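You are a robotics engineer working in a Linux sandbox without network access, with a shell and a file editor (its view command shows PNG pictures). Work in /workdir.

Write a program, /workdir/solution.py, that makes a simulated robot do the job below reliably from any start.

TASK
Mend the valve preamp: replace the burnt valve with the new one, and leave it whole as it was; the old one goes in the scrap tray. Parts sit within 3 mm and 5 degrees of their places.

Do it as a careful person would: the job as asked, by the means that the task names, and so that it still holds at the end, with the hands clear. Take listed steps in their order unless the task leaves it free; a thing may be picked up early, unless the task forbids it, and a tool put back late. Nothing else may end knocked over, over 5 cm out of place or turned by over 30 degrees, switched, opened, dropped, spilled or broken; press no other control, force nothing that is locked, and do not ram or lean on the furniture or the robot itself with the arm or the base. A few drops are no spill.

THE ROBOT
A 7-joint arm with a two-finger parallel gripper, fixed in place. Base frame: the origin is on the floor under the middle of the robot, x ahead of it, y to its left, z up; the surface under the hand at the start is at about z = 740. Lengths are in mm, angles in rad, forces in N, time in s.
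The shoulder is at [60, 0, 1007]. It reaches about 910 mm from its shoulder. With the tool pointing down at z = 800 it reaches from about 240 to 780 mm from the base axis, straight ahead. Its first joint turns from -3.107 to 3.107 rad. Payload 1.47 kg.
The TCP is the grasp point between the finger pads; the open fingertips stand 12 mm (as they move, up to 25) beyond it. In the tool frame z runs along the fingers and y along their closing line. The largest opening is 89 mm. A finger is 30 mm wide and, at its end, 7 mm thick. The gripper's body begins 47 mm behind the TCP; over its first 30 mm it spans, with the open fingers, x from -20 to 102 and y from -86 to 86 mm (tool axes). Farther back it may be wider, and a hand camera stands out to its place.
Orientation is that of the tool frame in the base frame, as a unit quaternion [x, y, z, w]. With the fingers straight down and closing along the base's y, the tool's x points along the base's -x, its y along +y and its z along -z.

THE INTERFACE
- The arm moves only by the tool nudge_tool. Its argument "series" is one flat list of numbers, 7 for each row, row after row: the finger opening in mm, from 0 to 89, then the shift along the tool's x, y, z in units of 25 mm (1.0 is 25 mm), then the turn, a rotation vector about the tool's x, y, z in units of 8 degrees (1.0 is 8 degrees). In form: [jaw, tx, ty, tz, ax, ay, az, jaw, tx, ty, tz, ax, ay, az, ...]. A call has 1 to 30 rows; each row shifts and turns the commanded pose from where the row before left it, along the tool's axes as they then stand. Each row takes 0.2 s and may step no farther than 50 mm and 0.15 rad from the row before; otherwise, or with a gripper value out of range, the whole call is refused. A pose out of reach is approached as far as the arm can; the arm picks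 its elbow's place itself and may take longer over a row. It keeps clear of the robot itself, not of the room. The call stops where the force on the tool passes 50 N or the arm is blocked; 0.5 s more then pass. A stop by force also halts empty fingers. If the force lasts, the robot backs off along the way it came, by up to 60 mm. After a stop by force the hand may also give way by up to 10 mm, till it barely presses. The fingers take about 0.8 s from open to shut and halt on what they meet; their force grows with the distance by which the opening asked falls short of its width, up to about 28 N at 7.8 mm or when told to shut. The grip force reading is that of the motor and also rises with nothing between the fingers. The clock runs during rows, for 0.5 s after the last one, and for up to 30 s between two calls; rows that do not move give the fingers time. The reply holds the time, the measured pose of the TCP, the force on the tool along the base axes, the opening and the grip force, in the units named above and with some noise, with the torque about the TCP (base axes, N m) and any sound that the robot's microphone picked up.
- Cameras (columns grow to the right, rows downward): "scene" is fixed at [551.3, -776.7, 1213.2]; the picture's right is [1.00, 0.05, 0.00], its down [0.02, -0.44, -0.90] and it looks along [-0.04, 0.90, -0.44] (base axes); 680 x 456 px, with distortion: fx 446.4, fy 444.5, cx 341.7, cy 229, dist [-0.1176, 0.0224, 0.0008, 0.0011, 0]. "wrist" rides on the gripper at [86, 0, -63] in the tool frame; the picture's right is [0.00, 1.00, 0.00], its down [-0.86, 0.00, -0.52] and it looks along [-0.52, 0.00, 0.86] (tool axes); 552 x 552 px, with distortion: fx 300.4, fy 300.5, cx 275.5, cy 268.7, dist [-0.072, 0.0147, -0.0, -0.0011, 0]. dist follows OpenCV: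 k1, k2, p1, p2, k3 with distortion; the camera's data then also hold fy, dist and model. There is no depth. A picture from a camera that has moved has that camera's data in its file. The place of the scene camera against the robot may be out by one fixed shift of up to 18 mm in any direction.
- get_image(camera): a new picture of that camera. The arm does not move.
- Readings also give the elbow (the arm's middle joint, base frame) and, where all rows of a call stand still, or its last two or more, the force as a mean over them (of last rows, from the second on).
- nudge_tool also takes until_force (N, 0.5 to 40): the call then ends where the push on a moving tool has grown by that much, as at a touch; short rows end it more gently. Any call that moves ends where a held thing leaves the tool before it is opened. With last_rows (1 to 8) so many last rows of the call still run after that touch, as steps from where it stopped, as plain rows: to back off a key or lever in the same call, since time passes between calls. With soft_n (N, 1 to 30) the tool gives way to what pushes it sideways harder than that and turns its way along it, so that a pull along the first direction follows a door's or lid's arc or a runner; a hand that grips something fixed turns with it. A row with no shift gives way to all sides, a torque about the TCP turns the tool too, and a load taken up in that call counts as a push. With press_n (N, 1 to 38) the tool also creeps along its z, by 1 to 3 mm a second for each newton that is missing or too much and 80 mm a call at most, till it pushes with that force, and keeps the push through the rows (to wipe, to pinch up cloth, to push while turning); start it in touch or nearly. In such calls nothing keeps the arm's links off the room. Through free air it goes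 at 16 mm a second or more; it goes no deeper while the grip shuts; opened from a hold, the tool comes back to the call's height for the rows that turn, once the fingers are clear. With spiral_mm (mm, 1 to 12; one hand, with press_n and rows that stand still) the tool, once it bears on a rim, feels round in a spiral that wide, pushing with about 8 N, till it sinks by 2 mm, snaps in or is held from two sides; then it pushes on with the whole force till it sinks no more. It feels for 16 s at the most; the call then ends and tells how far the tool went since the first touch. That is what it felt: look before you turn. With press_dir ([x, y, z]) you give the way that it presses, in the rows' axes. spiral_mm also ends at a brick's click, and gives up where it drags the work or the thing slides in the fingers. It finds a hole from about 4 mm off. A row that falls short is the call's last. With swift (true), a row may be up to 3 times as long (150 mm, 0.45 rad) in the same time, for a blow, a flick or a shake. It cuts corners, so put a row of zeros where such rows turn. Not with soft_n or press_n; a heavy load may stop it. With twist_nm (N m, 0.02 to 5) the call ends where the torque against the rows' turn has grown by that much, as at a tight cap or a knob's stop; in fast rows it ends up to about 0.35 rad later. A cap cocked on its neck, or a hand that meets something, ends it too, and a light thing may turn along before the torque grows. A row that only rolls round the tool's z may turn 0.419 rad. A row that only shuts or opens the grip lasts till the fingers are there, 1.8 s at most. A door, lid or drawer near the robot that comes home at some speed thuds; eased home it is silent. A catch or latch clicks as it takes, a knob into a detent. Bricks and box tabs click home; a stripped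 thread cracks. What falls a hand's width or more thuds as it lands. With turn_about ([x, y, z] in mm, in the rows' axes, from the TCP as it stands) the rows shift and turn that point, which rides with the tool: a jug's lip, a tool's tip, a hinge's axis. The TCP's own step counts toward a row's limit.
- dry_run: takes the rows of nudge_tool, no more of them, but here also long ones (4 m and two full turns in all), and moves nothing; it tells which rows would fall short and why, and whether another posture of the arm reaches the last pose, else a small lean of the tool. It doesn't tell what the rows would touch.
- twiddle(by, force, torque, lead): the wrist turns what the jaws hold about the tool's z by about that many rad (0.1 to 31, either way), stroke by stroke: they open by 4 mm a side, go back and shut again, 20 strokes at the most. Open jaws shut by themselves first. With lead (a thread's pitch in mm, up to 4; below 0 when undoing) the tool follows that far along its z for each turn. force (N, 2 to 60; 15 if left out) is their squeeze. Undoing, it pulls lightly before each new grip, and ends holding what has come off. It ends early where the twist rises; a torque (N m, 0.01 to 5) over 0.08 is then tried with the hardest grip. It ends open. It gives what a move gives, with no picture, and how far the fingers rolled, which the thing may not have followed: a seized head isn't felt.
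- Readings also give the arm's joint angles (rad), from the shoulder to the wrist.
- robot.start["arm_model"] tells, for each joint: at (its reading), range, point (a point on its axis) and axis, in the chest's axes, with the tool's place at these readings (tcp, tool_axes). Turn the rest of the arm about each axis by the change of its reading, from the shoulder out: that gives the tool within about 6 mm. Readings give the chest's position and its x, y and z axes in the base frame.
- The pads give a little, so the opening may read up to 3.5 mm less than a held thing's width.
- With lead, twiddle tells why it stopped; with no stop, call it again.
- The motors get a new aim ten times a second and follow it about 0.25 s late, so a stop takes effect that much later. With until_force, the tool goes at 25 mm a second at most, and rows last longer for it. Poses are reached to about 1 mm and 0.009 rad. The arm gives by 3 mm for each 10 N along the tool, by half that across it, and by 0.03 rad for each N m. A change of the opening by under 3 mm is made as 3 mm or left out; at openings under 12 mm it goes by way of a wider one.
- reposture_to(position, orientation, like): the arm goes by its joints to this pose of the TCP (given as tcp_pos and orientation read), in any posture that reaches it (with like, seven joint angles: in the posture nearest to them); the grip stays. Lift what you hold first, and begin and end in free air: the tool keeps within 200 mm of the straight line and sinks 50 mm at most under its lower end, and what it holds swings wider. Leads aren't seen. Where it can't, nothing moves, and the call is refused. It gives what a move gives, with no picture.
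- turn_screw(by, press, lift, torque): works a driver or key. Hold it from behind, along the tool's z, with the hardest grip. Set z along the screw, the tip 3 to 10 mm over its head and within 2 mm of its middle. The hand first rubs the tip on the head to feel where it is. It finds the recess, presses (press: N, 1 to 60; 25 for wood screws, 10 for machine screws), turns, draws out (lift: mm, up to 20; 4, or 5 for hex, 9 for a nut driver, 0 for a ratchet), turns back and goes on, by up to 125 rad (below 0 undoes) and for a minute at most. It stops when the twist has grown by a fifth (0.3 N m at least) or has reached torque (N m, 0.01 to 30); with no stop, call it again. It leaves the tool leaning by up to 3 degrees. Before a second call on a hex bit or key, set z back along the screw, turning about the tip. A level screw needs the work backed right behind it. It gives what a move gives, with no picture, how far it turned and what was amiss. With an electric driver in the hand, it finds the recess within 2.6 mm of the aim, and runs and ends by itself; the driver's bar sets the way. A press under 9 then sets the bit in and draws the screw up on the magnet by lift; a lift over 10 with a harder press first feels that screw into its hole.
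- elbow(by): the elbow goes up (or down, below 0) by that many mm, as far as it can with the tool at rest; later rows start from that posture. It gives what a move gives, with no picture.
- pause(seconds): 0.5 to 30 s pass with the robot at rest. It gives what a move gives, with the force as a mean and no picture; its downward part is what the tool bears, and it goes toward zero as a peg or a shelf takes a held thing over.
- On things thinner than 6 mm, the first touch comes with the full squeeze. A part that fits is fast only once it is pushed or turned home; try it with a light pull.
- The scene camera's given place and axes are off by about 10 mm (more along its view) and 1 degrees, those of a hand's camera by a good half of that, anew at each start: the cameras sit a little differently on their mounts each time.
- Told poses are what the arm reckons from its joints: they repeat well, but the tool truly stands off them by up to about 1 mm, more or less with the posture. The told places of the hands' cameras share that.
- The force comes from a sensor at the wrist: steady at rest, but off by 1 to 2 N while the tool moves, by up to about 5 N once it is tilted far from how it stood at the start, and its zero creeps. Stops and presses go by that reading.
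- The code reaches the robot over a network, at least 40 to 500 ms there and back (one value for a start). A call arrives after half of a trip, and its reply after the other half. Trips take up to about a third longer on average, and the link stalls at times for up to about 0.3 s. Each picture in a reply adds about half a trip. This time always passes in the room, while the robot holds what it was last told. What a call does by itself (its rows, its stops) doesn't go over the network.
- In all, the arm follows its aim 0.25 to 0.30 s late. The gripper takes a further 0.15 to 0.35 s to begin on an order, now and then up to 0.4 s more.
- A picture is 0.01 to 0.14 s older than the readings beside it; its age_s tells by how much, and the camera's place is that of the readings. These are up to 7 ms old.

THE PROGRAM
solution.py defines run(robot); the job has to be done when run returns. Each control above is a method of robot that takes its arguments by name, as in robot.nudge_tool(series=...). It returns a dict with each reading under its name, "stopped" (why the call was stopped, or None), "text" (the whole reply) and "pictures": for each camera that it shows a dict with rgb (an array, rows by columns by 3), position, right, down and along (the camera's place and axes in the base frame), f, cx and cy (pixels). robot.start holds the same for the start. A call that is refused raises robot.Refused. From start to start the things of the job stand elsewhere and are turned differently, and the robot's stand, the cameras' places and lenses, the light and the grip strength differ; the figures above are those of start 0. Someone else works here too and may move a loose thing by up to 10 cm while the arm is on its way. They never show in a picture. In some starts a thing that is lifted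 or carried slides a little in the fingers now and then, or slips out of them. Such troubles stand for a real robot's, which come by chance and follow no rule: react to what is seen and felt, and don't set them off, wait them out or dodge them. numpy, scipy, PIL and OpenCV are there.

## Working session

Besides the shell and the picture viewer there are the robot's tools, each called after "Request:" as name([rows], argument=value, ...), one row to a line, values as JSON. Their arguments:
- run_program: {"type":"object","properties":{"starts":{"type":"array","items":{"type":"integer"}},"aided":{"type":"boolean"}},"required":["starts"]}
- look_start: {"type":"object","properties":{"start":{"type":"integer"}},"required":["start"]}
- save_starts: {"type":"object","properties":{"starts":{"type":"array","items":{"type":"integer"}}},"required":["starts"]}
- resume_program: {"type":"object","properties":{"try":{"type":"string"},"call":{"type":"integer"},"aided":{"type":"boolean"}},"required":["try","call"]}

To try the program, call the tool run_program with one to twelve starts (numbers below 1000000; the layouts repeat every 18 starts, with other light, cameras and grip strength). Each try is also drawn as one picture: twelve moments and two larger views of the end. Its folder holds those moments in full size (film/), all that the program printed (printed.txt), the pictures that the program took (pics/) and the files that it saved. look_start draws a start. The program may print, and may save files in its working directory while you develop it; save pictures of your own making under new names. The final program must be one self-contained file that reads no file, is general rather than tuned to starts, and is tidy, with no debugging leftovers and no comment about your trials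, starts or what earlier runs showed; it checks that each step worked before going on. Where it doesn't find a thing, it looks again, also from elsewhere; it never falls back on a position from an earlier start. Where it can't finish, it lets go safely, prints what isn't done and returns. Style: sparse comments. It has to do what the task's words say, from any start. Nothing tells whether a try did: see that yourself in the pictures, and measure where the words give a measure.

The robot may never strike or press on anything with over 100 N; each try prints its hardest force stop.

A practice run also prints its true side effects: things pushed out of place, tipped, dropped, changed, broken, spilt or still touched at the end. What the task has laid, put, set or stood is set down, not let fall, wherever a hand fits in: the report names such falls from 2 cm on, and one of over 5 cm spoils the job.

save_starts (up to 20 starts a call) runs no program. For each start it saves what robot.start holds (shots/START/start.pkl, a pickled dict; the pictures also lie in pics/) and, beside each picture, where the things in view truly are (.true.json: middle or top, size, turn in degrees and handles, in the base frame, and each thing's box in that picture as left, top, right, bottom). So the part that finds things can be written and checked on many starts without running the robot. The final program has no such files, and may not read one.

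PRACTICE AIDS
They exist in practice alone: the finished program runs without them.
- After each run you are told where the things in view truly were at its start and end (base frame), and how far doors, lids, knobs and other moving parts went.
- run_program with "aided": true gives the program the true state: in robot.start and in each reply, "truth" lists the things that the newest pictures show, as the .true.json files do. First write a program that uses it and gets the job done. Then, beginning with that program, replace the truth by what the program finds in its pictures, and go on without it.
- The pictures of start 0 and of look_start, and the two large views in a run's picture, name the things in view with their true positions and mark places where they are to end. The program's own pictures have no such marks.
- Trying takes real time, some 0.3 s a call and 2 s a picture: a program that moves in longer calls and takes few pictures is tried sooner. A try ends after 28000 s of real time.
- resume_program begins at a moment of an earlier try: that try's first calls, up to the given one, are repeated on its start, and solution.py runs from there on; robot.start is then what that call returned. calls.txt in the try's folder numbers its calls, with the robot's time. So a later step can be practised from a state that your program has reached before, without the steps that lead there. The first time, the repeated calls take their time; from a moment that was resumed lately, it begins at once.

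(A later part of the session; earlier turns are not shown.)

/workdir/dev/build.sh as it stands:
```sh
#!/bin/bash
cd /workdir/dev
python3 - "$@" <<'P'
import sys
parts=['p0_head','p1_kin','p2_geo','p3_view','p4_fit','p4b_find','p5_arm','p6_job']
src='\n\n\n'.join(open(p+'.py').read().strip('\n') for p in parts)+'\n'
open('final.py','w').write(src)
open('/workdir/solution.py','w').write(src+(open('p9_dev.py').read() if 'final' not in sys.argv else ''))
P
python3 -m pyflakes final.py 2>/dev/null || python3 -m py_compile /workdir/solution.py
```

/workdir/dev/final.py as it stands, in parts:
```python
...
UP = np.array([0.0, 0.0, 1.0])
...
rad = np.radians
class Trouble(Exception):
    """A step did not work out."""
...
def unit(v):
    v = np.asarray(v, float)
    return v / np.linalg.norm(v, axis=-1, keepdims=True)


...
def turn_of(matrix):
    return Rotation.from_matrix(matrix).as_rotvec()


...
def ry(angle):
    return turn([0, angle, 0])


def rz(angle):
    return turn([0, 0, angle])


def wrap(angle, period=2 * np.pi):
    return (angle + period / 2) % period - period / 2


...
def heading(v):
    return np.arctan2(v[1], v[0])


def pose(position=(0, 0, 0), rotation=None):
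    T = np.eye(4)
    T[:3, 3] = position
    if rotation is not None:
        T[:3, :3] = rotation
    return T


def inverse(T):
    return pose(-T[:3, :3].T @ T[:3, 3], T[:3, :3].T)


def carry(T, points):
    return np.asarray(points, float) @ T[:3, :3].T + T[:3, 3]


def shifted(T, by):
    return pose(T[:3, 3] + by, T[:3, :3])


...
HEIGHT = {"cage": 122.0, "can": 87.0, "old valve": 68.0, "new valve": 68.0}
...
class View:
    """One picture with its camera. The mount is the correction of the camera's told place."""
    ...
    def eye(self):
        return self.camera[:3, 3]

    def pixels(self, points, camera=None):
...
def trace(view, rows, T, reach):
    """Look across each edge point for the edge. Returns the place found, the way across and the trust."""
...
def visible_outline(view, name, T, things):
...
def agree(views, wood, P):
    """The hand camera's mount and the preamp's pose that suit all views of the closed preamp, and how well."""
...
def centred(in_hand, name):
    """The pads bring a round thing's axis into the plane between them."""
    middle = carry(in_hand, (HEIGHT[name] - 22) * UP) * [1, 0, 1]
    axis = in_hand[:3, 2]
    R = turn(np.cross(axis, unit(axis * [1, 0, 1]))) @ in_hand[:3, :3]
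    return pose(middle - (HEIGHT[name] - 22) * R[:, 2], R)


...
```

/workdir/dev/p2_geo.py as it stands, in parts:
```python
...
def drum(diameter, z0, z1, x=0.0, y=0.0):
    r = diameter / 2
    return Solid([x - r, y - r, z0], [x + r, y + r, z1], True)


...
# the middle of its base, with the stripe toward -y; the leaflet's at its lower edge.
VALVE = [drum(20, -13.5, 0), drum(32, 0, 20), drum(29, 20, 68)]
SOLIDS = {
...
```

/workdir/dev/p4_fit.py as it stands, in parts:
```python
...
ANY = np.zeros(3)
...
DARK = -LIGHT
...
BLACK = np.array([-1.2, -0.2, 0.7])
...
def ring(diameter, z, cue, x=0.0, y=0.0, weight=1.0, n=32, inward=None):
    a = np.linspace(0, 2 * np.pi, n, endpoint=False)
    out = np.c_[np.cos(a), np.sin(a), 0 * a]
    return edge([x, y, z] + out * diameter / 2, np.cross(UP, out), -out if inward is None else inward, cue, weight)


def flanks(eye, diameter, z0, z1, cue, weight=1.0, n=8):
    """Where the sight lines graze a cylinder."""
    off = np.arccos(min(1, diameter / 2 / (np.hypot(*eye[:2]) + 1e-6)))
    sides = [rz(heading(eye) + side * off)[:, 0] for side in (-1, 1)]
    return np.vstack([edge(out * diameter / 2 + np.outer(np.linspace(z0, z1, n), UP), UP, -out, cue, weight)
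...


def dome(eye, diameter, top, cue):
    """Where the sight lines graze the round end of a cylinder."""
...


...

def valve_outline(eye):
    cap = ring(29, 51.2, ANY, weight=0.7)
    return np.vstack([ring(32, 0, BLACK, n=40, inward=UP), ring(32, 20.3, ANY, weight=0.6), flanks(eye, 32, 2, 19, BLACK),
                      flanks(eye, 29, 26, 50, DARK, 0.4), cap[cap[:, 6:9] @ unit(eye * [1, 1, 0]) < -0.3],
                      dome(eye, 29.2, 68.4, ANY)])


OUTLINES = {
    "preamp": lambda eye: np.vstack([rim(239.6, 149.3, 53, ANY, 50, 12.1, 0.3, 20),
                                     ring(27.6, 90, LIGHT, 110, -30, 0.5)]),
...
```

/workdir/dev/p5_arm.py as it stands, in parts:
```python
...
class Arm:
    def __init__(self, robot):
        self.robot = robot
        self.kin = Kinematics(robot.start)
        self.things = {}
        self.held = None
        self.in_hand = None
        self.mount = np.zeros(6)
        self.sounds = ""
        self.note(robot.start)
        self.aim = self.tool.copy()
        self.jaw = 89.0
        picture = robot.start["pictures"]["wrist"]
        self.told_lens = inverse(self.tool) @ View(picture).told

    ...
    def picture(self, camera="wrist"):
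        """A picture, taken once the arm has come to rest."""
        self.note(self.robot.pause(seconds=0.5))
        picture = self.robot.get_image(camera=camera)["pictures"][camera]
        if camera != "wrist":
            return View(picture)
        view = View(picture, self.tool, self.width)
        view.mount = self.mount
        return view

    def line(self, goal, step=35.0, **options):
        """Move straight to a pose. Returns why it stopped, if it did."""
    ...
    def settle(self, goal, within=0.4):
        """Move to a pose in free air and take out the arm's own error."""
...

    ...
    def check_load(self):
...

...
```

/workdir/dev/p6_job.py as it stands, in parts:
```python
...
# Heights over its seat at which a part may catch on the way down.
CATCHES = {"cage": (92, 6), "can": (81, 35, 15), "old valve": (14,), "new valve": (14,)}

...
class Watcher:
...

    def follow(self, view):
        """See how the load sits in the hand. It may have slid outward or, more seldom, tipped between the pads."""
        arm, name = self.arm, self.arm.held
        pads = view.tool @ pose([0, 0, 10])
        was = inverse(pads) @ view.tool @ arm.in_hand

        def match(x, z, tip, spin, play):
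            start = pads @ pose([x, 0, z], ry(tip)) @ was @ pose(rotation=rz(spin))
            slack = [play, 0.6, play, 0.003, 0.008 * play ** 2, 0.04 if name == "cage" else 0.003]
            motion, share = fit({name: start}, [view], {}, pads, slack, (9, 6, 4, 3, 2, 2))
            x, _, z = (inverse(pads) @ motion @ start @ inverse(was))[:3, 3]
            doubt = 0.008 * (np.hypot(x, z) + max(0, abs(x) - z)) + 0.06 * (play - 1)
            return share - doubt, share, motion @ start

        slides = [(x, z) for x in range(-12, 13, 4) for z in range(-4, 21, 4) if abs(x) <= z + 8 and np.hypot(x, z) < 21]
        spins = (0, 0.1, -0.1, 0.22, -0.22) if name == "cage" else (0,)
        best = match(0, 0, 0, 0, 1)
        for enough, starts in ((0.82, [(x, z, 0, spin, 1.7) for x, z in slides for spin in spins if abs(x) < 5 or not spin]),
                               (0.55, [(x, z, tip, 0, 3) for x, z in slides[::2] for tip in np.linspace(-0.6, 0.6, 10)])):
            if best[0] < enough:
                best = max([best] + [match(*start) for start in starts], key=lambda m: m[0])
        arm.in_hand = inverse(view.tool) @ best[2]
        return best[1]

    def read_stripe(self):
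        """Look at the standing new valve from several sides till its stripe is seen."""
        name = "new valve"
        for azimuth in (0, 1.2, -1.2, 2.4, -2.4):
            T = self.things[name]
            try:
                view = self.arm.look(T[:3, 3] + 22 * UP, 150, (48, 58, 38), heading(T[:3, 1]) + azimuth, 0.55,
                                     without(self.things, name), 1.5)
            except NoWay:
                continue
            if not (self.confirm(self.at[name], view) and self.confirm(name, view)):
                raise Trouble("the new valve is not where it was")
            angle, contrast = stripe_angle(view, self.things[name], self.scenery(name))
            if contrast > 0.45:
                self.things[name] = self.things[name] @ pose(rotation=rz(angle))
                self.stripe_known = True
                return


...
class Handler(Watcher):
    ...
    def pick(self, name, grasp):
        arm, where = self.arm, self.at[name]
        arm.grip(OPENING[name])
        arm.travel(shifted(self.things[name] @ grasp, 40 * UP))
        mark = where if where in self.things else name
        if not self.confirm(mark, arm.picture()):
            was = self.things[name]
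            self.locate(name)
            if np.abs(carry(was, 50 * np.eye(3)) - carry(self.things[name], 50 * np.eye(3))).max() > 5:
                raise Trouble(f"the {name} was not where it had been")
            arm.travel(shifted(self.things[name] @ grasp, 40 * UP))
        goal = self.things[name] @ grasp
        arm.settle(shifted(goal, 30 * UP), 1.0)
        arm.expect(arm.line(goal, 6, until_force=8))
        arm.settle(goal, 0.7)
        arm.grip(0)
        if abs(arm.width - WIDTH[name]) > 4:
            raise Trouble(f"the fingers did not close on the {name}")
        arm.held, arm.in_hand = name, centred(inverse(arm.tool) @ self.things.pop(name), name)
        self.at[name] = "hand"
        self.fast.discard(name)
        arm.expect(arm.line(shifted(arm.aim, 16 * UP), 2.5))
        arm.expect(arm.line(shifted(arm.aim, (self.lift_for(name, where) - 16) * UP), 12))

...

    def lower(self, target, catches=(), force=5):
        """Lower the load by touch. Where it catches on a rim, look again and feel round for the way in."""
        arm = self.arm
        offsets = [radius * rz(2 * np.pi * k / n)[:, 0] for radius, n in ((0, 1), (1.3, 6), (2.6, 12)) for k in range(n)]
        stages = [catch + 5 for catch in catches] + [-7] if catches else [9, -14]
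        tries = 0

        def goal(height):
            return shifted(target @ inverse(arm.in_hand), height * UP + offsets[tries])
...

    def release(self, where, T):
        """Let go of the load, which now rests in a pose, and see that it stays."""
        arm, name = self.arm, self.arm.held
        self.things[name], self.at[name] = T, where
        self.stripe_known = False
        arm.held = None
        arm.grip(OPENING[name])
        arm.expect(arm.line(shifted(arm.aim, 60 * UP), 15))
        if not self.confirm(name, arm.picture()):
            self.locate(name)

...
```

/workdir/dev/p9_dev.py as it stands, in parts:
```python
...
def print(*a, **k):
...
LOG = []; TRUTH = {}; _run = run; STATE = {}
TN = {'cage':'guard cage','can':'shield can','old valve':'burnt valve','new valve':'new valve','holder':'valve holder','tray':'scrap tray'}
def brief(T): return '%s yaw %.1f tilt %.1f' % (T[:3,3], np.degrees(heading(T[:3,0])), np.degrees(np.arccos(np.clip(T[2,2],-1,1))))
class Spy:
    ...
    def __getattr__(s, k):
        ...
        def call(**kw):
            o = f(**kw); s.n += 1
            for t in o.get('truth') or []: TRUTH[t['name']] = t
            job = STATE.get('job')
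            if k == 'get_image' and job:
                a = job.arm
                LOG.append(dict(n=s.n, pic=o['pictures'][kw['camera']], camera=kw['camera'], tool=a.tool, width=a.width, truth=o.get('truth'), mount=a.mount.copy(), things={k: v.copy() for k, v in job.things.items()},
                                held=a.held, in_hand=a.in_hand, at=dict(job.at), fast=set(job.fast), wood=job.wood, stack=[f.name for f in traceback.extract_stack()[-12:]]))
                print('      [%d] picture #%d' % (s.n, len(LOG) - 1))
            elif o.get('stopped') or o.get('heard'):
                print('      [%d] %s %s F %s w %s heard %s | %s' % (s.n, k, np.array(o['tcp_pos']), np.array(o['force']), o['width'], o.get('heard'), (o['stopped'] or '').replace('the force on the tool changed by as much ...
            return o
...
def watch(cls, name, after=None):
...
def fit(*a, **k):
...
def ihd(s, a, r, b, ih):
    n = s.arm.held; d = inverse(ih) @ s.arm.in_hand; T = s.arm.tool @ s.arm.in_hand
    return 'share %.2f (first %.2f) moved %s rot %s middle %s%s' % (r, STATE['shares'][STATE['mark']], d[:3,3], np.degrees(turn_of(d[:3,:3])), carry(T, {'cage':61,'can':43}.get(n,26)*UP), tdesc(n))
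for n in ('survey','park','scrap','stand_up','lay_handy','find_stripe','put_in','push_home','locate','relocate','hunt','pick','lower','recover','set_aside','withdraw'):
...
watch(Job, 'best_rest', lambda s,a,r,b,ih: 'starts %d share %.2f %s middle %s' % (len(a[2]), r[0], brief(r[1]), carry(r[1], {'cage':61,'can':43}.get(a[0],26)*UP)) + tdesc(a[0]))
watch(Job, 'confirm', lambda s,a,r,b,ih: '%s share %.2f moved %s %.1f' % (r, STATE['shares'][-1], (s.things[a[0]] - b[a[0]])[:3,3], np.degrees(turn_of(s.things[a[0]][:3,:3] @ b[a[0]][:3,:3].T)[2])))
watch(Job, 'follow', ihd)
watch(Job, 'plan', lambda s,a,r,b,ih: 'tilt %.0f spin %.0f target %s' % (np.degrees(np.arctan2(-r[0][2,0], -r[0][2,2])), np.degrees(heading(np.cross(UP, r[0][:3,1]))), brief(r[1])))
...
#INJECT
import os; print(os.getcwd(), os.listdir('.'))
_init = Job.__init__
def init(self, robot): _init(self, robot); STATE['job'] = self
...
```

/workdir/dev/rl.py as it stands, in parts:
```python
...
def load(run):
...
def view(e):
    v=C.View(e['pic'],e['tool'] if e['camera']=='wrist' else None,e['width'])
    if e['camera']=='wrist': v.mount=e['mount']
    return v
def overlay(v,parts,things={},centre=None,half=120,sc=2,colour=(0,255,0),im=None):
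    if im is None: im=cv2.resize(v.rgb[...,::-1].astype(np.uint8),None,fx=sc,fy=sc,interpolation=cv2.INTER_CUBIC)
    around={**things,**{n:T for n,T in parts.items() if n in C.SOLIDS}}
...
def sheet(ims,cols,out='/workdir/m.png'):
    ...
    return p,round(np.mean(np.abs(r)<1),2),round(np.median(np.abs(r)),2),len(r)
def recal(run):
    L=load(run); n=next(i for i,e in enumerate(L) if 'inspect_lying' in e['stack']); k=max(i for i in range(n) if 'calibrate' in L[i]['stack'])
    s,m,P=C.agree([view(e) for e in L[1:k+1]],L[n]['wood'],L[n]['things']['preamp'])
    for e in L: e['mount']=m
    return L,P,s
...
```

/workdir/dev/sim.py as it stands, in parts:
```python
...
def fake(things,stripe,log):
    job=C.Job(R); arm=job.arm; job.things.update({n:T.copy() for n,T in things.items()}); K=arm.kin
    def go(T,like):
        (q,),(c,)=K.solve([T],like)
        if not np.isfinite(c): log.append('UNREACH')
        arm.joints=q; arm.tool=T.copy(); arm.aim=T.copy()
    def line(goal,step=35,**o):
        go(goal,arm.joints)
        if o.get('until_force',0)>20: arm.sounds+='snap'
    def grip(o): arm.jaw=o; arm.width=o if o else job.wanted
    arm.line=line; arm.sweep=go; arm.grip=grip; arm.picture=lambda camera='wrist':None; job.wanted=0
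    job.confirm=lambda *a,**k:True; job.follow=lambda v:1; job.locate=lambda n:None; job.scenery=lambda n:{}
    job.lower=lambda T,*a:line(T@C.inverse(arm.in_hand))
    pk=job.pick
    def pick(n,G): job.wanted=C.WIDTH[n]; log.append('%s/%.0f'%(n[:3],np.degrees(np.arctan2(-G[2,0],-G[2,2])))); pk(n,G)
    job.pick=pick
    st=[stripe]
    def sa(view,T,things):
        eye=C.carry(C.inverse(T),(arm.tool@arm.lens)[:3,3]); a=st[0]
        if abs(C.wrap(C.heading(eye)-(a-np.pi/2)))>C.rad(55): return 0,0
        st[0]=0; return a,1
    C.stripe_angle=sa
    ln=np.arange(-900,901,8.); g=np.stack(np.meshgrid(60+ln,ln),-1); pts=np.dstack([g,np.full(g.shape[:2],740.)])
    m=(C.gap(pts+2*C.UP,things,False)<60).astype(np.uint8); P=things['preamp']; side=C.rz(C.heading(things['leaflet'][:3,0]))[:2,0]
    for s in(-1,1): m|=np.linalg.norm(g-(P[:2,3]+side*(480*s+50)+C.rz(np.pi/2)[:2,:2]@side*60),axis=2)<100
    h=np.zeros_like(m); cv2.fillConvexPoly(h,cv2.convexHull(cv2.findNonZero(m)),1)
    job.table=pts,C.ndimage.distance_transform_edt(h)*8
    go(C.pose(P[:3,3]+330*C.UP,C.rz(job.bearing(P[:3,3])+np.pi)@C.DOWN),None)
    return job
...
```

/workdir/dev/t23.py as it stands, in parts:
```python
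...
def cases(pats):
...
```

View /workdir/m.png

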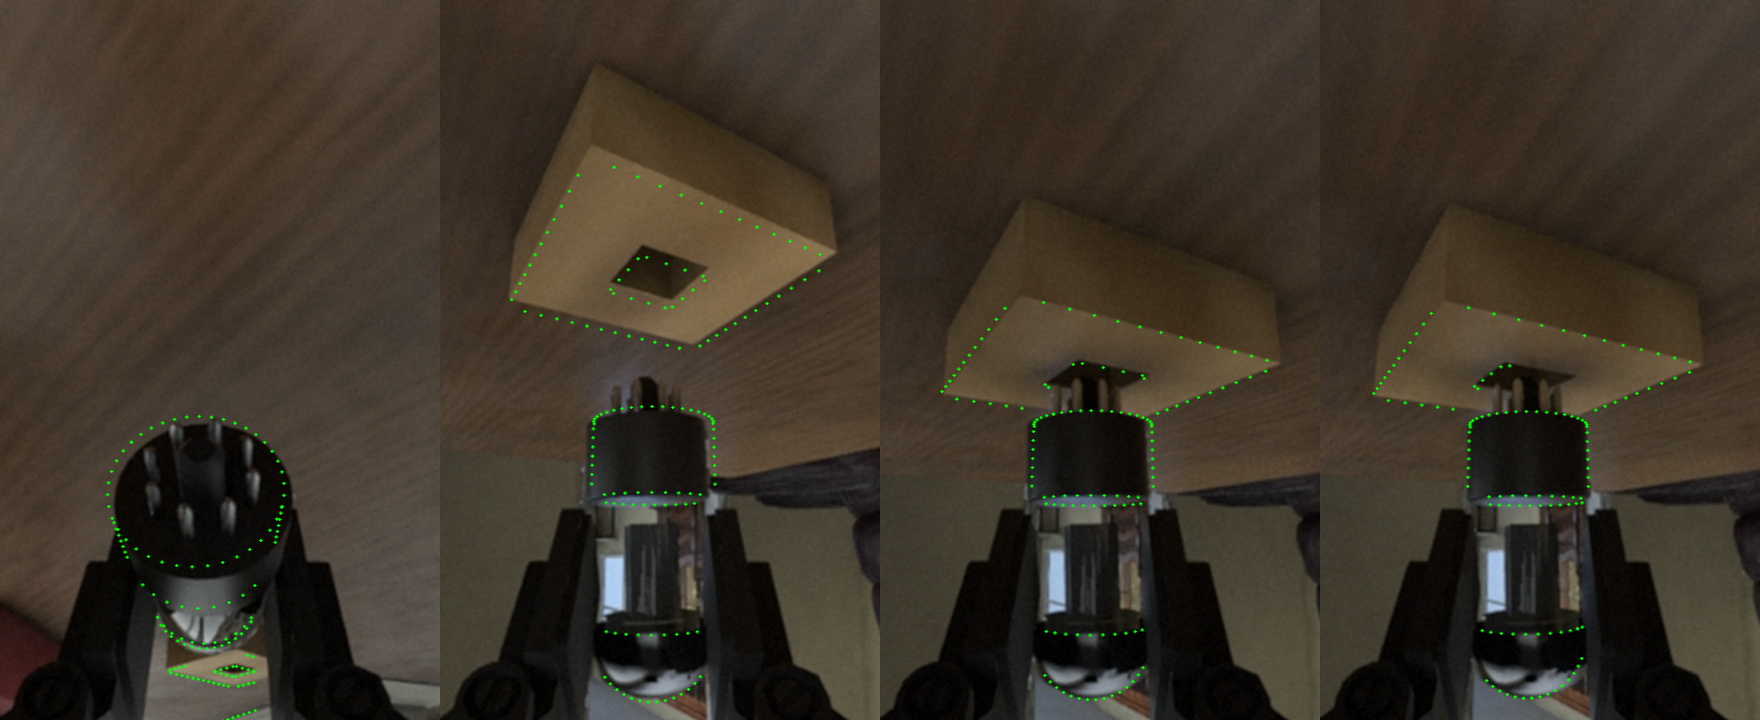

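```bash
cd /workdir/dev; python3 - <<'P'
from rl import *
import os
for d in sorted(glob.glob('/workdir/runs/021_*')):
    L=[e for e in pickle.load(open(d+'/log.pkl','rb')) if e['camera']=='wrist']
    A=np.vstack([np.hstack([e['tool'][:3,:3],np.eye(3)]) for e in L]); y=np.concatenate([np.array(e['pic']['position'])-e['tool'][:3,3] for e in L])
    x=np.linalg.lstsq(A,y,rcond=None)[0]; r=(A@x-y).reshape(-1,3)
    Rr=np.array([C.turn_of((C.inverse(e['tool'])@view(e).told)[:3,:3]) for e in L])
    print(os.path.basename(d),x,'res',r.std(0),'rot sd (mrad)',Rr.std(0)*1000)
e=L[5]; print(e['tool'],e['pic']['position'])
print(np.c_[[e['tool'][:3,3] for e in L],(np.array([(C.inverse(e['tool'])@view(e).told)[:3,3] for e in L])-[86,0,-63])][12:32])
P
```

```text
021_start33 [ 86.21   0.01 -63.11   0.54   0.94  -0.01] res [0.18 0.14 0.15] rot sd (mrad) [1.42 1.1  0.8 ]
021_start36 [ 86.18   0.04 -63.19  -0.82  -0.7   -0.06] res [0.15 0.19 0.17] rot sd (mrad) [1.08 0.77 0.8 ]
021_start38 [ 86.18  -0.01 -63.03   0.8    0.77   0.06] res [0.18 0.16 0.17] rot sd (mrad) [1.29 1.42 0.81]
021_start39 [ 86.19   0.01 -63.27   0.66   0.44  -0.12] res [0.17 0.13 0.17] rot sd (mrad) [0.95 0.9  0.84]
021_start40 [ 86.13   0.02 -63.04   1.17  -0.27   0.04] res [0.18 0.2  0.17] rot sd (mrad) [1.17 1.08 0.99]
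021_start42 [ 86.17   0.01 -63.15  -0.29  -0.85   0.02] res [0.17 0.17 0.15] rot sd (mrad) [1.43 1.52 1.1 ]
[[   0.2     0.97    0.12  357.9 ]
 [   0.83   -0.23    0.5   473.3 ]
 [   0.52   -0.     -0.86 1111.1 ]
 [   0.      0.      0.      1.  ]] [ 367.3  512.3 1209.8]
[[ 593.3   322.6   901.4     0.13    0.6    -0.11]
 [ 588.9   329.2   900.2    -0.35   -0.67   -0.22]
 [ 615.1   285.2   900.5     1.21    0.27   -0.28]
 [ 623.9   299.2   811.6    -0.15   -0.48   -0.34]
 [ 776.    325.8   854.1     0.02   -1.01   -0.12]
 [ 773.4   329.    826.9    -0.27   -0.96   -0.24]
 [ 775.1   330.    872.6    -0.05   -1.02   -0.17]
 [ 616.1   110.1   963.2     0.99    1.01    0.05]
 [ 535.8  -292.1   914.3     0.73    0.79   -0.25]
 [ 536.7  -292.2   935.2     0.75    0.58   -0.05]
 [ 615.5   110.1   915.6     0.94   -0.18   -0.39]
 [ 487.9   356.2   860.5     1.37    0.19   -0.19]
 [ 488.2   355.2   891.2     0.91    0.26   -0.02]
 [ 608.4   125.9   905.2    -0.24   -0.46    0.16]
 [ 816.5  -140.2   820.9     0.76    0.45    0.33]
 [ 819.2  -139.1   833.1     0.62    0.86   -0.03]
 [ 739.6   327.    877.2     0.13   -1.04   -0.14]
 [ 739.3   321.8   876.6     0.37   -0.57   -0.39]
 [ 769.    224.8   913.3     1.06   -0.1    -0.42]
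 [ 778.3   323.    851.5     0.42   -0.91   -0.26]]
```

```bash
cd /workdir; python3 - <<'P'
s=open('dev/p5_arm.py').read()
s=s.replace('''        view = View(picture, self.tool, self.width)
        view.mount = self.mount
''','''        view = View(picture, self.tool, self.width)
        view.told[:3, 3] = carry(self.tool, self.told_lens[:3, 3])
        view.mount = self.mount
''')
open('dev/p5_arm.py','w').write(s)
s=open('dev/rl.py').read()
s=s.replace("""    if e['camera']=='wrist': v.mount=e['mount']
""","""    if e['camera']=='wrist':
        v.mount=e['mount']
        if 'lens' in e: v.told[:3,3]=C.carry(e['tool'],e['lens'])
""")
s=s[:s.index('def recal(run)')]+'''def recal(run,fix=True):
    L=load(run); k=[i for i,e in enumerate(L) if 'calibrate' in e['stack']][-1]; k0=[i for i,e in enumerate(L) if e['camera']=='scene'][-1]
    if fix:
        for e in L: e.setdefault('lens',np.array([86.2,0,-63.1]))
    s,m,P=C.agree([view(e) for e in L[k0+1:k+1]],L[k]['wood'],L[k]['things']['preamp'])
    for e in L: e['mount']=m
    return L,P,s
def step_of(e): return [s for s in e['stack'] if s not in('g','call','picture','look')][-1]
'''
open('dev/rl.py','w').write(s)
s=open('dev/p9_dev.py').read()
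s=s.replace("held=a.held,","lens=a.told_lens[:3,3], held=a.held,")
open('dev/p9_dev.py','w').write(s)
P
dev/build.sh; cd dev; export OMP_NUM_THREADS=1; cat > t33.py <<'P'
from rl import *
import os
for d in sorted(glob.glob('/workdir/runs/02[01]_*')):
    run=os.path.basename(d); out=run
    for fix in (False,True):
        L,P,s=recal(run+'/',fix); m=L[3]['mount']; ys=[]
        for e in L:
            if e['held'] in('can','cage') and step_of(e)=='hover':
                v=view(e); T=e['tool']@C.centred(e['in_hand'],e['held']); mo,sh=C.fit({e['held']:T},[v],{},e['tool'],[3,3,3,0,0,.04],(9,6,4,3,2,2))
                if sh>0.7: ys.append(C.carry(C.inverse(e['tool'])@mo@T,(C.HEIGHT[e['held']]-22)*C.UP)[1])
        out+=' | %.3f %s y %s'%(s,np.r_[m[:3],np.degrees(m[3:])].round(1),np.round(ys,1))
    print(out)
P
python3 t33.py
```

```text
020_start19 | 0.850 [ 4.9 -3.7  8.  -0.5 -0.3 -0.3] y [-0.2  1.4  1.1] | 0.844 [ 5.  -3.9  7.8 -0.6 -0.3 -0.4] y [0.3 0.6 0.6]
020_start23 | 0.850 [ 3.5  1.2 -6.3 -0.5 -0.1  0. ] y [ 0.5  0.  -0.1 -0.4] | 0.852 [ 3.2  1.2 -6.3 -0.5 -0.  -0. ] y [-0.3 -0.  -0.3 -0.3]
020_start28 | 0.861 [ -1.   -1.9 -13.9  -0.4   0.3  -0.1] y [-0.5  0.7  0.6 -1.9] | 0.854 [ -1.4  -2.  -14.   -0.4   0.4  -0.1] y [-0.3 -0.4 -0.4 -1.1]
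020_start29 | 0.867 [ 0.5 -0.1  1.1  0.6  0.4 -0.3] y [ 0.4 -0.3 -0.   0.3] | 0.821 [ 0.2 -0.2  0.8  0.5  0.5 -0.3] y [0.3 0.  0.1 0.5]
020_start30 | 0.871 [6.1 4.  0.1 0.3 0.1 0. ] y [ 0.1 -0.2  0.8] | 0.873 [5.5 3.8 0.2 0.3 0.2 0. ] y [-0.1 -0.  -0.2]
020_start32 | 0.862 [ 3.9 -5.8 12.8  0.3 -0.3 -0.4] y [-1.4 -0.1  0.3 -0.8] | 0.834 [ 3.5 -5.5 12.9  0.4 -0.2 -0.4] y [-0.3 -0.4 -0.2 -0.1]
020_start33 | 0.864 [ 7.7  7.4 -5.5  0.3  0.  -0. ] y [-0.8] | 0.865 [ 7.5  7.5 -5.6  0.3  0.1 -0.1] y [0.2]
020_start34 | 0.888 [-1.5  0.2 10.7  0.4 -0.2  0.1] y [-0.4 -0.1 -0.3  0.2] | 0.836 [-1.5  0.3 10.7  0.4 -0.2  0.1] y [-0.1  0.1 -0.   0.5]
021_start33 | 0.852 [ 7.6  7.2 -5.4  0.3  0.1 -0. ] y [-0.8  0.3] | 0.852 [ 7.6  7.3 -5.5  0.3  0.1  0. ] y [0.1 0. ]
021_start36 | 0.787 [-0.7  1.3  2.4  0.2 -0.  -0.3] y [ 1.  -1.6] | 0.788 [-0.6  1.6  2.2  0.2 -0.1 -0.3] y [ 0.1 -0.3]
021_start38 | 0.852 [ 3.9 -1.6 -3.9 -0.1 -0.3  0.1] y [ 1.1 -0.3 -0.3  0.7] | 0.855 [ 3.7 -1.7 -4.  -0.1 -0.3  0.2] y [-0.1 -0.1  0.1 -0.3]
021_start39 | 0.865 [-3.4  1.   0.1  0.4  0.8  0.4] y [-0.8] | 0.870 [-3.6  0.9  0.1  0.3  0.8  0.4] y [-0.4]
021_start40 | 0.855 [-0.4  1.3 -9.3  0.4  0.5 -0.4] y [ 0.2 -0.1 -0.1  0.9] | 0.864 [-0.6  1.4 -9.1  0.5  0.5 -0.3] y [-0.1 -0.1  0.1 -0.2]
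021_start42 | 0.863 [ 8.8 -1.5 -5.   0.1  0.4  0.6] y [0.7 0. ] | 0.866 [ 8.8 -1.8 -5.   0.   0.4  0.6] y [-0.1 -0.  -0.2]
```

```bash
cd /workdir/dev; python3 - <<'P'
from t23 import *
# true in-hand pose between consecutive held pictures vs prediction from pick
for run,i,e,ih,t,first in cases(['01[2-9]','02[01]']):
    if not first: continue
    T=e['tool']@ih; n=e['held']; d=np.array(t['centre'])-C.carry(T,MID.get(n,26)*C.UP)
    tilt=np.degrees(np.arccos(np.clip(T[2,2],-1,1))); g=np.degrees(np.arctan2(ih[0,2],-ih[2,2]))
    dy=C.wrap(C.rad(t['yaw'])-C.heading(T[:3,0]),np.pi/2)
    dl=e['tool'][:3,:3].T@d; gl=e['tool'][:3,:3].T@[0,0,-1]
    if np.abs(dl).max()>3.2 or abs(t['tilt']-tilt)>2.9: print(run,i,n,'grasp %.0f'%g,'err(tool)',dl.round(0),'gravity(tool)',gl.round(1),'tilt true %s pred %.0f dyaw %.0f'%(t['tilt'],tilt,np.degrees(dy)))
P
```

```text
Traceback (most recent call last):
  File "<stdin>", line 3, in <module>
  File "/workdir/dev/t23.py", line 9, in cases
    if not e['held']: last=None; continue
           ~^^^^^^^^
TypeError: string indices must be integers, not 'str'
```

```bash
cd /workdir/dev; python3 - <<'P'
from t23 import *
for run,i,e,ih,t,first in cases(['01[789]','02[01]']):
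    if not first: continue
    T=e['tool']@ih; n=e['held']; d=np.array(t['centre'])-C.carry(T,MID.get(n,26)*C.UP)
    tilt=np.degrees(np.arccos(np.clip(T[2,2],-1,1))); g=np.degrees(np.arctan2(ih[0,2],-ih[2,2]))
    dy=C.wrap(C.rad(t['yaw'])-C.heading(T[:3,0]),np.pi/2)
    dl=e['tool'][:3,:3].T@d; gl=e['tool'][:3,:3].T@[0,0,-1]
    if np.abs(dl).max()>3.2 or abs(t['tilt']-tilt)>2.9: print(run,i,n,'grasp %.0f'%g,'err',dl.round(0),'grav',gl.round(1),'tilt %s pred %.0f dyaw %.0f'%(t['tilt'],tilt,np.degrees(dy)))
P
```

```text
017_start2 13 new valve grasp -45 err [ 1. -0.  3.] grav [0.7 0.  0.7] tilt 1 pred 0 dyaw -9
017_start3 14 cage grasp -0 err [ 0. -1.  9.] grav [ 0. -0.  1.] tilt 0 pred 0 dyaw -0
017_start4 9 new valve grasp -45 err [1. 0. 4.] grav [0.7 0.  0.7] tilt 3 pred 0 dyaw -9
017_start5 9 new valve grasp -90 err [5. 1. 4.] grav [-0. -0.  1.] tilt 90 pred 92 dyaw -1
017_start5 12 new valve grasp -45 err [5. 0. 2.] grav [0.7 0.  0.7] tilt 2 pred 0 dyaw -14
018_start9 27 cage grasp 0 err [ 3.  0. -0.] grav [-0.  0.  1.] tilt 2 pred 0 dyaw 4
019_start19 11 new valve grasp 62 err [12. -1. 22.] grav [-0.9 -0.   0.5] tilt 32 pred 0 dyaw -14
019_start24 33 can grasp 0 err [-0. -1. 15.] grav [-0.  0.  1.] tilt 1 pred 0 dyaw 4
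019_start29 11 new valve grasp -110 err [ 1. -0.  0.] grav [ 0.3 -0.   0.9] tilt 96 pred 92 dyaw 38
019_start29 14 new valve grasp -45 err [-4.  1.  7.] grav [ 0.7 -0.   0.7] tilt 2 pred 0 dyaw 9
019_start29 20 old valve grasp -45 err [2. 1. 6.] grav [-0.7 -0.   0.7] tilt 89 pred 92 dyaw 6
020_start19 14 new valve grasp -45 err [ 3.  1. -4.] grav [0.7 0.  0.7] tilt 1 pred 0 dyaw -10
020_start29 22 new valve grasp -110 err [-4. -1. -0.] grav [0.3 0.  0.9] tilt 93 pred 92 dyaw 9
020_start29 34 old valve grasp -45 err [-2. -0.  0.] grav [-0.7  0.   0.7] tilt 88 pred 91 dyaw -7
020_start29 39 new valve grasp 0 err [-4. -1. -1.] grav [-0. -0.  1.] tilt 1 pred 0 dyaw 2
020_start30 24 can grasp 0 err [-1. -0.  8.] grav [-0.  0.  1.] tilt 1 pred 0 dyaw -4
021_start39 37 new valve grasp -24 err [ 4. -1. -3.] grav [0.4 0.  0.9] tilt 0 pred 0 dyaw 0
021_start39 56 cage grasp 0 err [-1. -1.  7.] grav [-0. -0.  1.] tilt 1 pred 0 dyaw -0
021_start42 21 cage grasp 0 err [-1. -1.  6.] grav [ 0. -0.  1.] tilt 0 pred 0 dyaw -1
021_start42 24 can grasp 0 err [-6.  0. 16.] grav [-0. -0.  1.] tilt 5 pred 0 dyaw 4
021_start42 53 cage grasp 0 err [4. 0. 0.] grav [-0.  0.  1.] tilt 2 pred 0 dyaw 3
```

```bash
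cd /workdir; rm -f m.png; cd dev; python3 - <<'P'
from rl import *
L,P,s=recal('021_start36/'); idx=[i for i,e in enumerate(L) if e['held']=='new valve' and 'put_in' in e['stack']]; print(idx); ims=[]
for i,j in ((idx[0],idx[0]),(idx[1],idx[1]),(idx[2],idx[1])):
    e=L[i]; v=view(e); T=e['tool']@L[j]['in_hand']
    m,sh=C.fit({'new valve':T},[v],{},e['tool'],[1,.6,1,.003,.008,.003],(9,6,4,3,2,2)); T=m@T; print(i,sh,(m[:3,:3]@T[:3,3]+m[:3,3]-T[:3,3]))
    sc=4; im=cv2.resize((255*(v.rgb[...,::-1]/255)**0.5).astype(np.uint8),None,fx=sc,fy=sc,interpolation=cv2.INTER_CUBIC)
    rows=C.visible_outline(v,'new valve',T,{}); uv,ac,tr=C.trace(v,rows,T,2); p=v.pixels(C.carry(T,rows[:,:3])); r=((p-uv)*ac).sum(1)
    for u,t,q in zip(p,tr,r): cv2.circle(im,tuple(np.round((u+.5)*sc-.5).astype(int)),2,(0,255,0) if t>.3 and abs(q)<1.3 else (0,255,255) if t>.3 else (0,0,255),-1)
    ims.append(im[225*sc:455*sc,205*sc:355*sc])
sheet(ims,3)
P
```

```text
[32, 57, 58, 59]
32 0.5902898454272785 [-0.13 -0.72  0.6 ]
57 0.6439640819025626 [-0.13 -0.31  0.41]
58 0.6790943264691035 [-0.12 -0.19  0.29]
```

View /workdir/m.png

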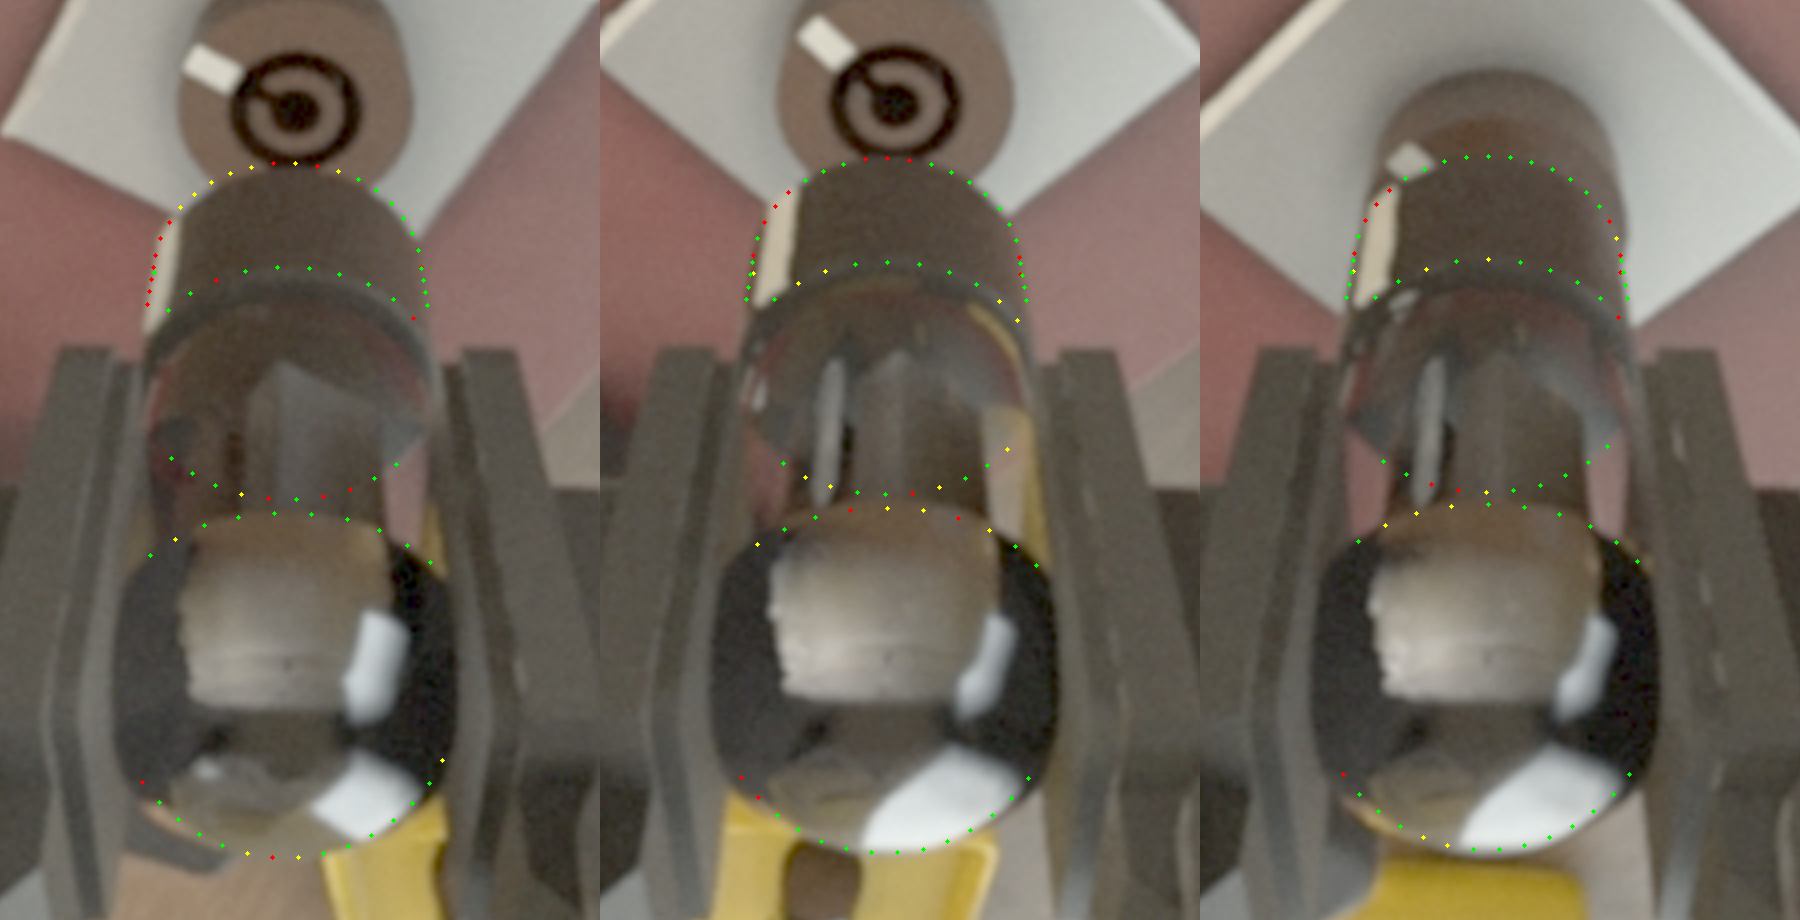

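```bash
cd /workdir/dev; python3 - <<'P'
from rl import *
for run in ('020_start30/','021_start38/','021_start39/','021_start42/'):
    L=load(run); last=None; print(run)
    for i,e in enumerate(L):
        t=next((t for t in e['truth'] or [] if t['name']=='guard cage' and 'centre' in t),None)
        if t and e['at']['cage']=='table':
            if last and np.linalg.norm(np.subtract(t['centre'],last[1]['centre']))>3: print('  ',last[0],step_of(L[last[0]]),last[1]['centre'],last[1]['yaw'],'->',i,step_of(e),t['centre'],t['yaw'])
            last=i,t
P
grep -E 'release\(table\) cage|cage has left|best_rest\(cage' ../runs/021_start39/log.txt | cut -c1-170
```

```text
020_start30/
   38 release [584.0, 180.0, 801.0] -57.0 -> 39 pick [499.0, 168.0, 801.0] -58.0
021_start38/
   45 release [391.0, 452.0, 801.0] -122.0 -> 46 pick [416.0, 365.0, 801.0] -125.0
021_start39/
   44 pick [608.0, 92.0, 801.0] -46.0 -> 45 look_round [611.0, 96.0, 801.0] -41.0
   47 look_round [611.0, 96.0, 801.0] -41.0 -> 48 pick [614.0, 156.0, 801.0] -46.0
021_start42/
   44 release [538.0, -292.0, 801.0] -109.0 -> 45 pick [535.0, -348.0, 801.0] -106.0
   release(table) cage [608.1  91.6 740.1] yaw -46.3 tilt 0.0 [0.0s]
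   !! pick(cage): the cage has left the hand
   !! put_in(cage): the cage has left the hand
   best_rest(cage) starts 25 share 0.91 [611.2  95.  740.2] yaw 49.3 tilt 0.2 middle [611.4  95.1 801.2] | truth [611.0, 96.0, 801.0] yaw -41.0 tilt 0 [1.8s]
   best_rest(cage) starts 25 share 0.87 [613.8 156.  739.7] yaw 43.5 tilt 0.0 middle [613.8 156.  800.7] | truth [614.0, 156.0, 801.0] yaw -46.0 tilt 0 [1.7s]
   best_rest(cage) starts 25 share 0.84 [613.7 155.9 740.1] yaw 43.3 tilt 0.2 middle [613.8 156.  801.1] | truth [614.0, 156.0, 801.0] yaw -46.0 tilt 0 [1.8s]
```

```bash
cd /workdir; python3 - <<'P'
s=open('dev/p6_job.py').read()
old=s[s.index("    def follow(self, view):"):s.index("    def read_stripe(self):")]
new='''    def follow(self, view, gauged=False):
        """See how the load sits in the hand. It may have slid outward or, more seldom, tipped between the pads.

        The height of a gauged load is kept.
        """
        arm, name = self.arm, self.arm.held
        pads, now = view.tool @ pose([0, 0, 10]), view.tool @ arm.in_hand
        taken = inverse(pads) @ view.tool @ arm.as_taken
        frame = pose(pads[:3, 3], rz(heading(pads[:3, 1]) - np.pi / 2)) if gauged else pads

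        def match(start, play):
            if gauged:
                start = shifted(start, (now[2, 3] - start[2, 3]) * UP)
            slack = [play, 0.6, 0.3 if gauged else play, 0.003, 0.008 * play ** 2, 0.04 if name == "cage" else 0.003]
            motion, share = fit({name: start}, [view], {}, frame, slack, (9, 6, 4, 3, 2, 2))
            x, _, z = (inverse(pads) @ motion @ start @ inverse(taken))[:3, 3]
            doubt = 0.008 * (np.hypot(x, z) + max(0, abs(x) - z)) + 0.06 * (play - 1)
            return share - doubt, share, motion @ start

        slides = [(x, z) for x in range(-12, 13, 4) for z in range(-4, 21, 4) if abs(x) <= z + 8 and np.hypot(x, z) < 21]
        spins = (0, 0.1, -0.1, 0.22, -0.22) if name == "cage" else (0,)
        near = [pose([x, 0, z]) @ taken @ pose(rotation=rz(spin)) for x, z in slides for spin in spins if abs(x) < 5 or not spin]
        tipped = [pose([x, 0, z], ry(tip)) @ taken for x, z in slides[::2] for tip in np.linspace(-0.6, 0.6, 10)]
        best = max(match(now, 1), match(pads @ taken, 1), key=lambda m: m[0])
        for enough, starts, play in ((0.82, near, 1.7), (0.5, tipped, 3)):
            if best[0] < enough:
                best = max([best] + [match(pads @ start, play) for start in starts], key=lambda m: m[0])
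        arm.in_hand = inverse(view.tool) @ best[2]

'''
s=s.replace(old,new)
s=s.replace('''        arm.held, arm.in_hand = name, centred(inverse(arm.tool) @ self.things.pop(name), name)
''','''        arm.held = name
        arm.in_hand = arm.as_taken = centred(inverse(arm.tool) @ self.things.pop(name), name)
''')
old=s[s.index("    def lower(self, target, catches=(), force=5):"):s.index("    def release(self")]
new='''    def gauge(self, target):
        """Touch a valve down beside its hole, to feel how far it stands out of the hand."""
        arm = self.arm
        over = target @ inverse(arm.in_hand)
        over[2, 3] = arm.aim[2, 3]
        arm.line(shifted(over, 15 * unit(over[:3, 1] * [1, 1, 0])), 10)
        touched = arm.line(shifted(arm.aim, -50 * UP), 3, until_force=3)
        arm.check_load()
        if not touched:
            raise Trouble(f"nothing bears the {arm.held}")
        poses = [arm.tool @ in_hand for in_hand in (arm.in_hand, arm.as_taken)]
        errors = [target[2, 3] - carry(T, -PINS * UP)[2] for T in poses]
        k = np.abs(errors).argmin()
        arm.in_hand = inverse(arm.tool) @ shifted(poses[k], errors[k] * UP)
        arm.line(shifted(arm.aim, 6 * UP))
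        arm.line(shifted(target @ inverse(arm.in_hand), (PINS + 6) * UP), 10)
        self.follow(arm.picture(), gauged=True)

    def lower(self, target, catches, force):
        """Lower the load by touch. Where it catches on a rim, look again and feel round for the way in."""
        arm = self.arm
        offsets = [radius * rz(2 * np.pi * k / n)[:, 0] for radius, n in ((0, 1), (1.3, 6), (2.6, 12)) for k in range(n)]
        stages = [catch + 5 for catch in catches] + [-7] if catches else [9, -14]
        tries, gauged = 0, PINS in catches

        def goal(height):
            return shifted(target @ inverse(arm.in_hand), height * UP + offsets[tries])

        def above():
            return arm.tool[2, 3] - goal(0)[2, 3]

        if gauged:
            self.gauge(target)
        arm.settle(goal(max(above(), stages[0])))
        while True:
            height = next(h for h in stages if h < above() - 2 or h < 0)
            stopped = arm.line(shifted(arm.aim, (height - above()) * UP), 2 if height < 0 else 4, until_force=force)
            arm.check_load()
            if not stopped and height < 0:
                raise Trouble(f"nothing bears the {arm.held}")
            if not stopped:
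                arm.settle(goal(height))
            elif above() < (4 if catches else 9):
                return
            elif catches and tries + 1 < len(offsets) and above() < catches[0] + (4 if gauged else 25):
                arm.line(shifted(arm.aim, 4 * UP))
                was = arm.in_hand
                if tries % 3 == 0:
                    self.follow(arm.picture(), gauged)
                corner = [[30, 0, 0], [0, 30, 0]]
                slid = np.abs(carry(was, corner) - carry(arm.in_hand, corner)).max() > 1.5
                tries += 0 if slid and not tries else 1
                arm.settle(goal(above()))
            else:
                raise Trouble(f"the {arm.held} does not go down")

'''
s=s.replace(old,new)
s=s.replace('"old valve": (14,), "new valve": (14,)}','"old valve": (PINS,), "new valve": (PINS,)}')
open('dev/p6_job.py','w').write(s)
s=open('dev/p2_geo.py').read()
s=s.replace("VALVE = [drum(20, -13.5, 0),","PINS = 13.5\nVALVE = [drum(20, -PINS, 0),")
open('dev/p2_geo.py','w').write(s)
s=open('dev/p5_arm.py').read()
s=s.replace("        self.in_hand = None\n","        self.in_hand = self.as_taken = None\n")
open('dev/p5_arm.py','w').write(s)
s=open('dev/p4_fit.py').read()
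old=s[s.index("def valve_outline(eye):"):s.index("OUTLINES = {")]
new='''def valve_outline(eye):
    base = np.vstack([ring(32, 0, BLACK, n=40, inward=UP), flanks(eye, 32, 2, 19, BLACK)])
    base[base[:, 1] < -15, 9:12] = ANY
    cap = ring(29, 51.2, ANY, weight=0.7)
    return np.vstack([base, ring(32, 20.3, ANY, weight=0.6), flanks(eye, 29, 26, 50, DARK, 0.4),
                      cap[cap[:, 6:9] @ unit(eye * [1, 1, 0]) < -0.3], dome(eye, 29.2, 68.4, ANY)])


'''
s=s.replace(old,new)
open('dev/p4_fit.py','w').write(s)
s=open('dev/p9_dev.py').read()
s=s.replace("import os; print(os.getcwd(), os.listdir('.'))\n","")
s=s.replace("'share %.2f (first %.2f) moved %s rot %s middle %s%s' % (r, STATE['shares'][STATE['mark']],","'best %.2f (first %.2f) moved %s rot %s middle %s%s' % (max(STATE['shares'][STATE['mark']:]), STATE['shares'][STATE['mark']],")
s=s.replace("'%s share %.2f moved %s %.1f' % (r, STATE['shares'][-1],","'%s share %.2f moved %s %.1f' % (r, max(STATE['shares'][STATE['mark']:]),")
s=s.replace("watch(Job, 'follow', ihd)","watch(Job, 'follow', ihd); watch(Job, 'gauge', ihd)")
s=s.replace("held=a.held,","as_taken=a.as_taken, held=a.held,")
open('dev/p9_dev.py','w').write(s)
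P
sed -i 's/job.follow=lambda v:1/job.follow=lambda *a,**k:1/' dev/sim.py; dev/build.sh; cat dev/t25.py
```

```text
from rl import *
import multiprocessing as mp, time
CASES=pickle.load(open('/workdir/dev/inhand.pkl','rb')); MID={'cage':61,'can':43.5}
ST=pickle.load(open('/workdir/shots/0/start.pkl','rb'))
class R: start=ST
def one(k):
    run,i,e,ih,t,first=CASES[k]; n=e['held']; job=C.Job(R); job.arm.held=n; job.arm.in_hand=ih.copy(); job.arm.tool=e['tool']; job.things.update(e['things']); job.wood=e['wood']
    s=job.follow(view(e)); err=lambda h:e['tool'][:3,:3].T@(np.array(t['centre'])-C.carry(e['tool']@h,MID.get(n,26)*C.UP))
    T=e['tool']@job.arm.in_hand
    return k,n,s,err(ih),err(job.arm.in_hand),t['tilt']-np.degrees(np.arccos(np.clip(T[2,2],-1,1))),job.arm.in_hand
if __name__=='__main__':
    t0=time.time(); ks=[k for k,c in enumerate(CASES) if len(sys.argv)<2 or sys.argv[1] in c[2]['held']]
    with mp.Pool(2) as p: res=p.map(one,ks)
    pickle.dump(res,open('/workdir/dev/res.pkl','wb'))
    for k,n,s,a,b,dt,_ in res:
        if np.abs(b).max()>2.6 or abs(dt)>3.5: c=CASES[k]; print(k,c[0],c[1],n,'g%.0f'%np.degrees(np.arctan2(-c[3][0,2],-c[3][2,2])),'%.2f'%s,a.round(1),'->',b.round(1),'dtilt %.0f'%dt)
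    for n in ('valve','can','cage'):
        r=np.array([x[4] for x in res if n in x[1]])
        if len(r): print(n,len(r),'median',np.median(r,0).round(1),'mad',(1.48*np.median(np.abs(r-np.median(r,0)),0)).round(2),'share',np.percentile([x[2] for x in res if n in x[1]],[5,50]).round(2))
    print('%.0fs'%(time.time()-t0))
```

```bash
cd /workdir/dev; export OMP_NUM_THREADS=1; cat > mkcases.py <<'P'
from rl import *
import os, multiprocessing as mp
TN={'cage':'guard cage','can':'shield can','old valve':'burnt valve','new valve':'new valve'}
def one(d):
    run=os.path.basename(d); out=[]
    try: L,P,s=recal(run+'/')
    except Exception as e: return []
    if s<0.7: return []
    last=None
    for i,e in enumerate(L):
        if not e['held']: last=None; continue
        first=last is None
        if first: last=e['in_hand']
        t=next((t for t in e['truth'] or [] if t['name']==TN[e['held']] and 'centre' in t),None)
        if t and first and step_of(e)=='hover': out.append((run,i,e,last,t,first))
    return out
if __name__=='__main__':
    with mp.Pool(2) as p: R=sum(p.map(one,sorted(sum([glob.glob('/workdir/runs/%s_*'%p) for p in sys.argv[1:]],[]))),[])
    pickle.dump(R,open('inhand.pkl','wb')); print(len(R))
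P
python3 mkcases.py 019 020 021; sed -i 's/job.arm.in_hand=ih.copy();/job.arm.in_hand=job.arm.as_taken=ih.copy();/; s/s=job.follow(view(e));/s=job.follow(view(e)) or 0;/' t25.py; python3 t25.py
```

```text
164
0 019_start19 11 new valve g-62 0.00 [11.7 -0.8 21.9] -> [ 2.8 -0.7 10.7] dtilt 15
3 019_start20 14 new valve g45 0.00 [ 2.6  0.6 -1.1] -> [ 3.   1.3 -1.4] dtilt 1
9 019_start20 33 cage g-0 0.00 [ 2.5 -0.1  0. ] -> [ 2.7 -0.4 -0. ] dtilt -1
18 019_start24 30 new valve g0 0.00 [ 0.1  0.9 -0.7] -> [ 1.9  1.1 -3.4] dtilt 0
28 019_start28 11 new valve g-72 0.00 [-0.1  0.4 -0.2] -> [-2.9  0.4  0.9] dtilt 3
29 019_start29 11 new valve g110 0.00 [ 1.1 -0.3  0.2] -> [ 3.9 -0.6 -3.6] dtilt 4
35 019_start30 11 new valve g-62 0.00 [-0.6  0.2  1.3] -> [-0.5  0.4 -3.1] dtilt 2
52 019_start34 11 new valve g-72 0.00 [-0.1 -0.  -0.1] -> [ 3.1  0.4 -1.2] dtilt 1
76 020_start29 22 new valve g110 0.00 [-4.2 -0.7 -0.4] -> [ 3.1 -0.4 -4.2] dtilt 1
80 020_start29 34 old valve g45 0.00 [-1.7 -0.1  0.4] -> [ 2.   0.1 -2.6] dtilt -4
114 021_start33 16 new valve g45 0.00 [ 1.2 -0.9  0.2] -> [ 2.4 -0.7 -4. ] dtilt 3
120 021_start33 42 new valve g24 0.00 [ 1.3 -0.7 -1.7] -> [ 2.2 -0.5 -2.7] dtilt -1
141 021_start39 17 new valve g45 0.00 [-1.1  1.   2.1] -> [ 1.4  1.4 -3.2] dtilt 3
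158 021_start42 24 can g-0 0.00 [-5.7  0.2 16.3] -> [-6.3 -0.1  2.8] dtilt 4
161 021_start42 38 new valve g24 0.00 [-1.6 -0.8  0.1] -> [ 2.8 -0.8 -4.2] dtilt 1
valve 91 median [ 1.   0.1 -0.8] mad [0.98 0.54 0.83] share [0. 0.]
can 36 median [0.1 0.1 0.3] mad [0.6  0.47 0.58] share [0. 0.]
cage 37 median [0.4 0.  0.2] mad [0.84 0.56 0.43] share [0. 0.]
81s
```

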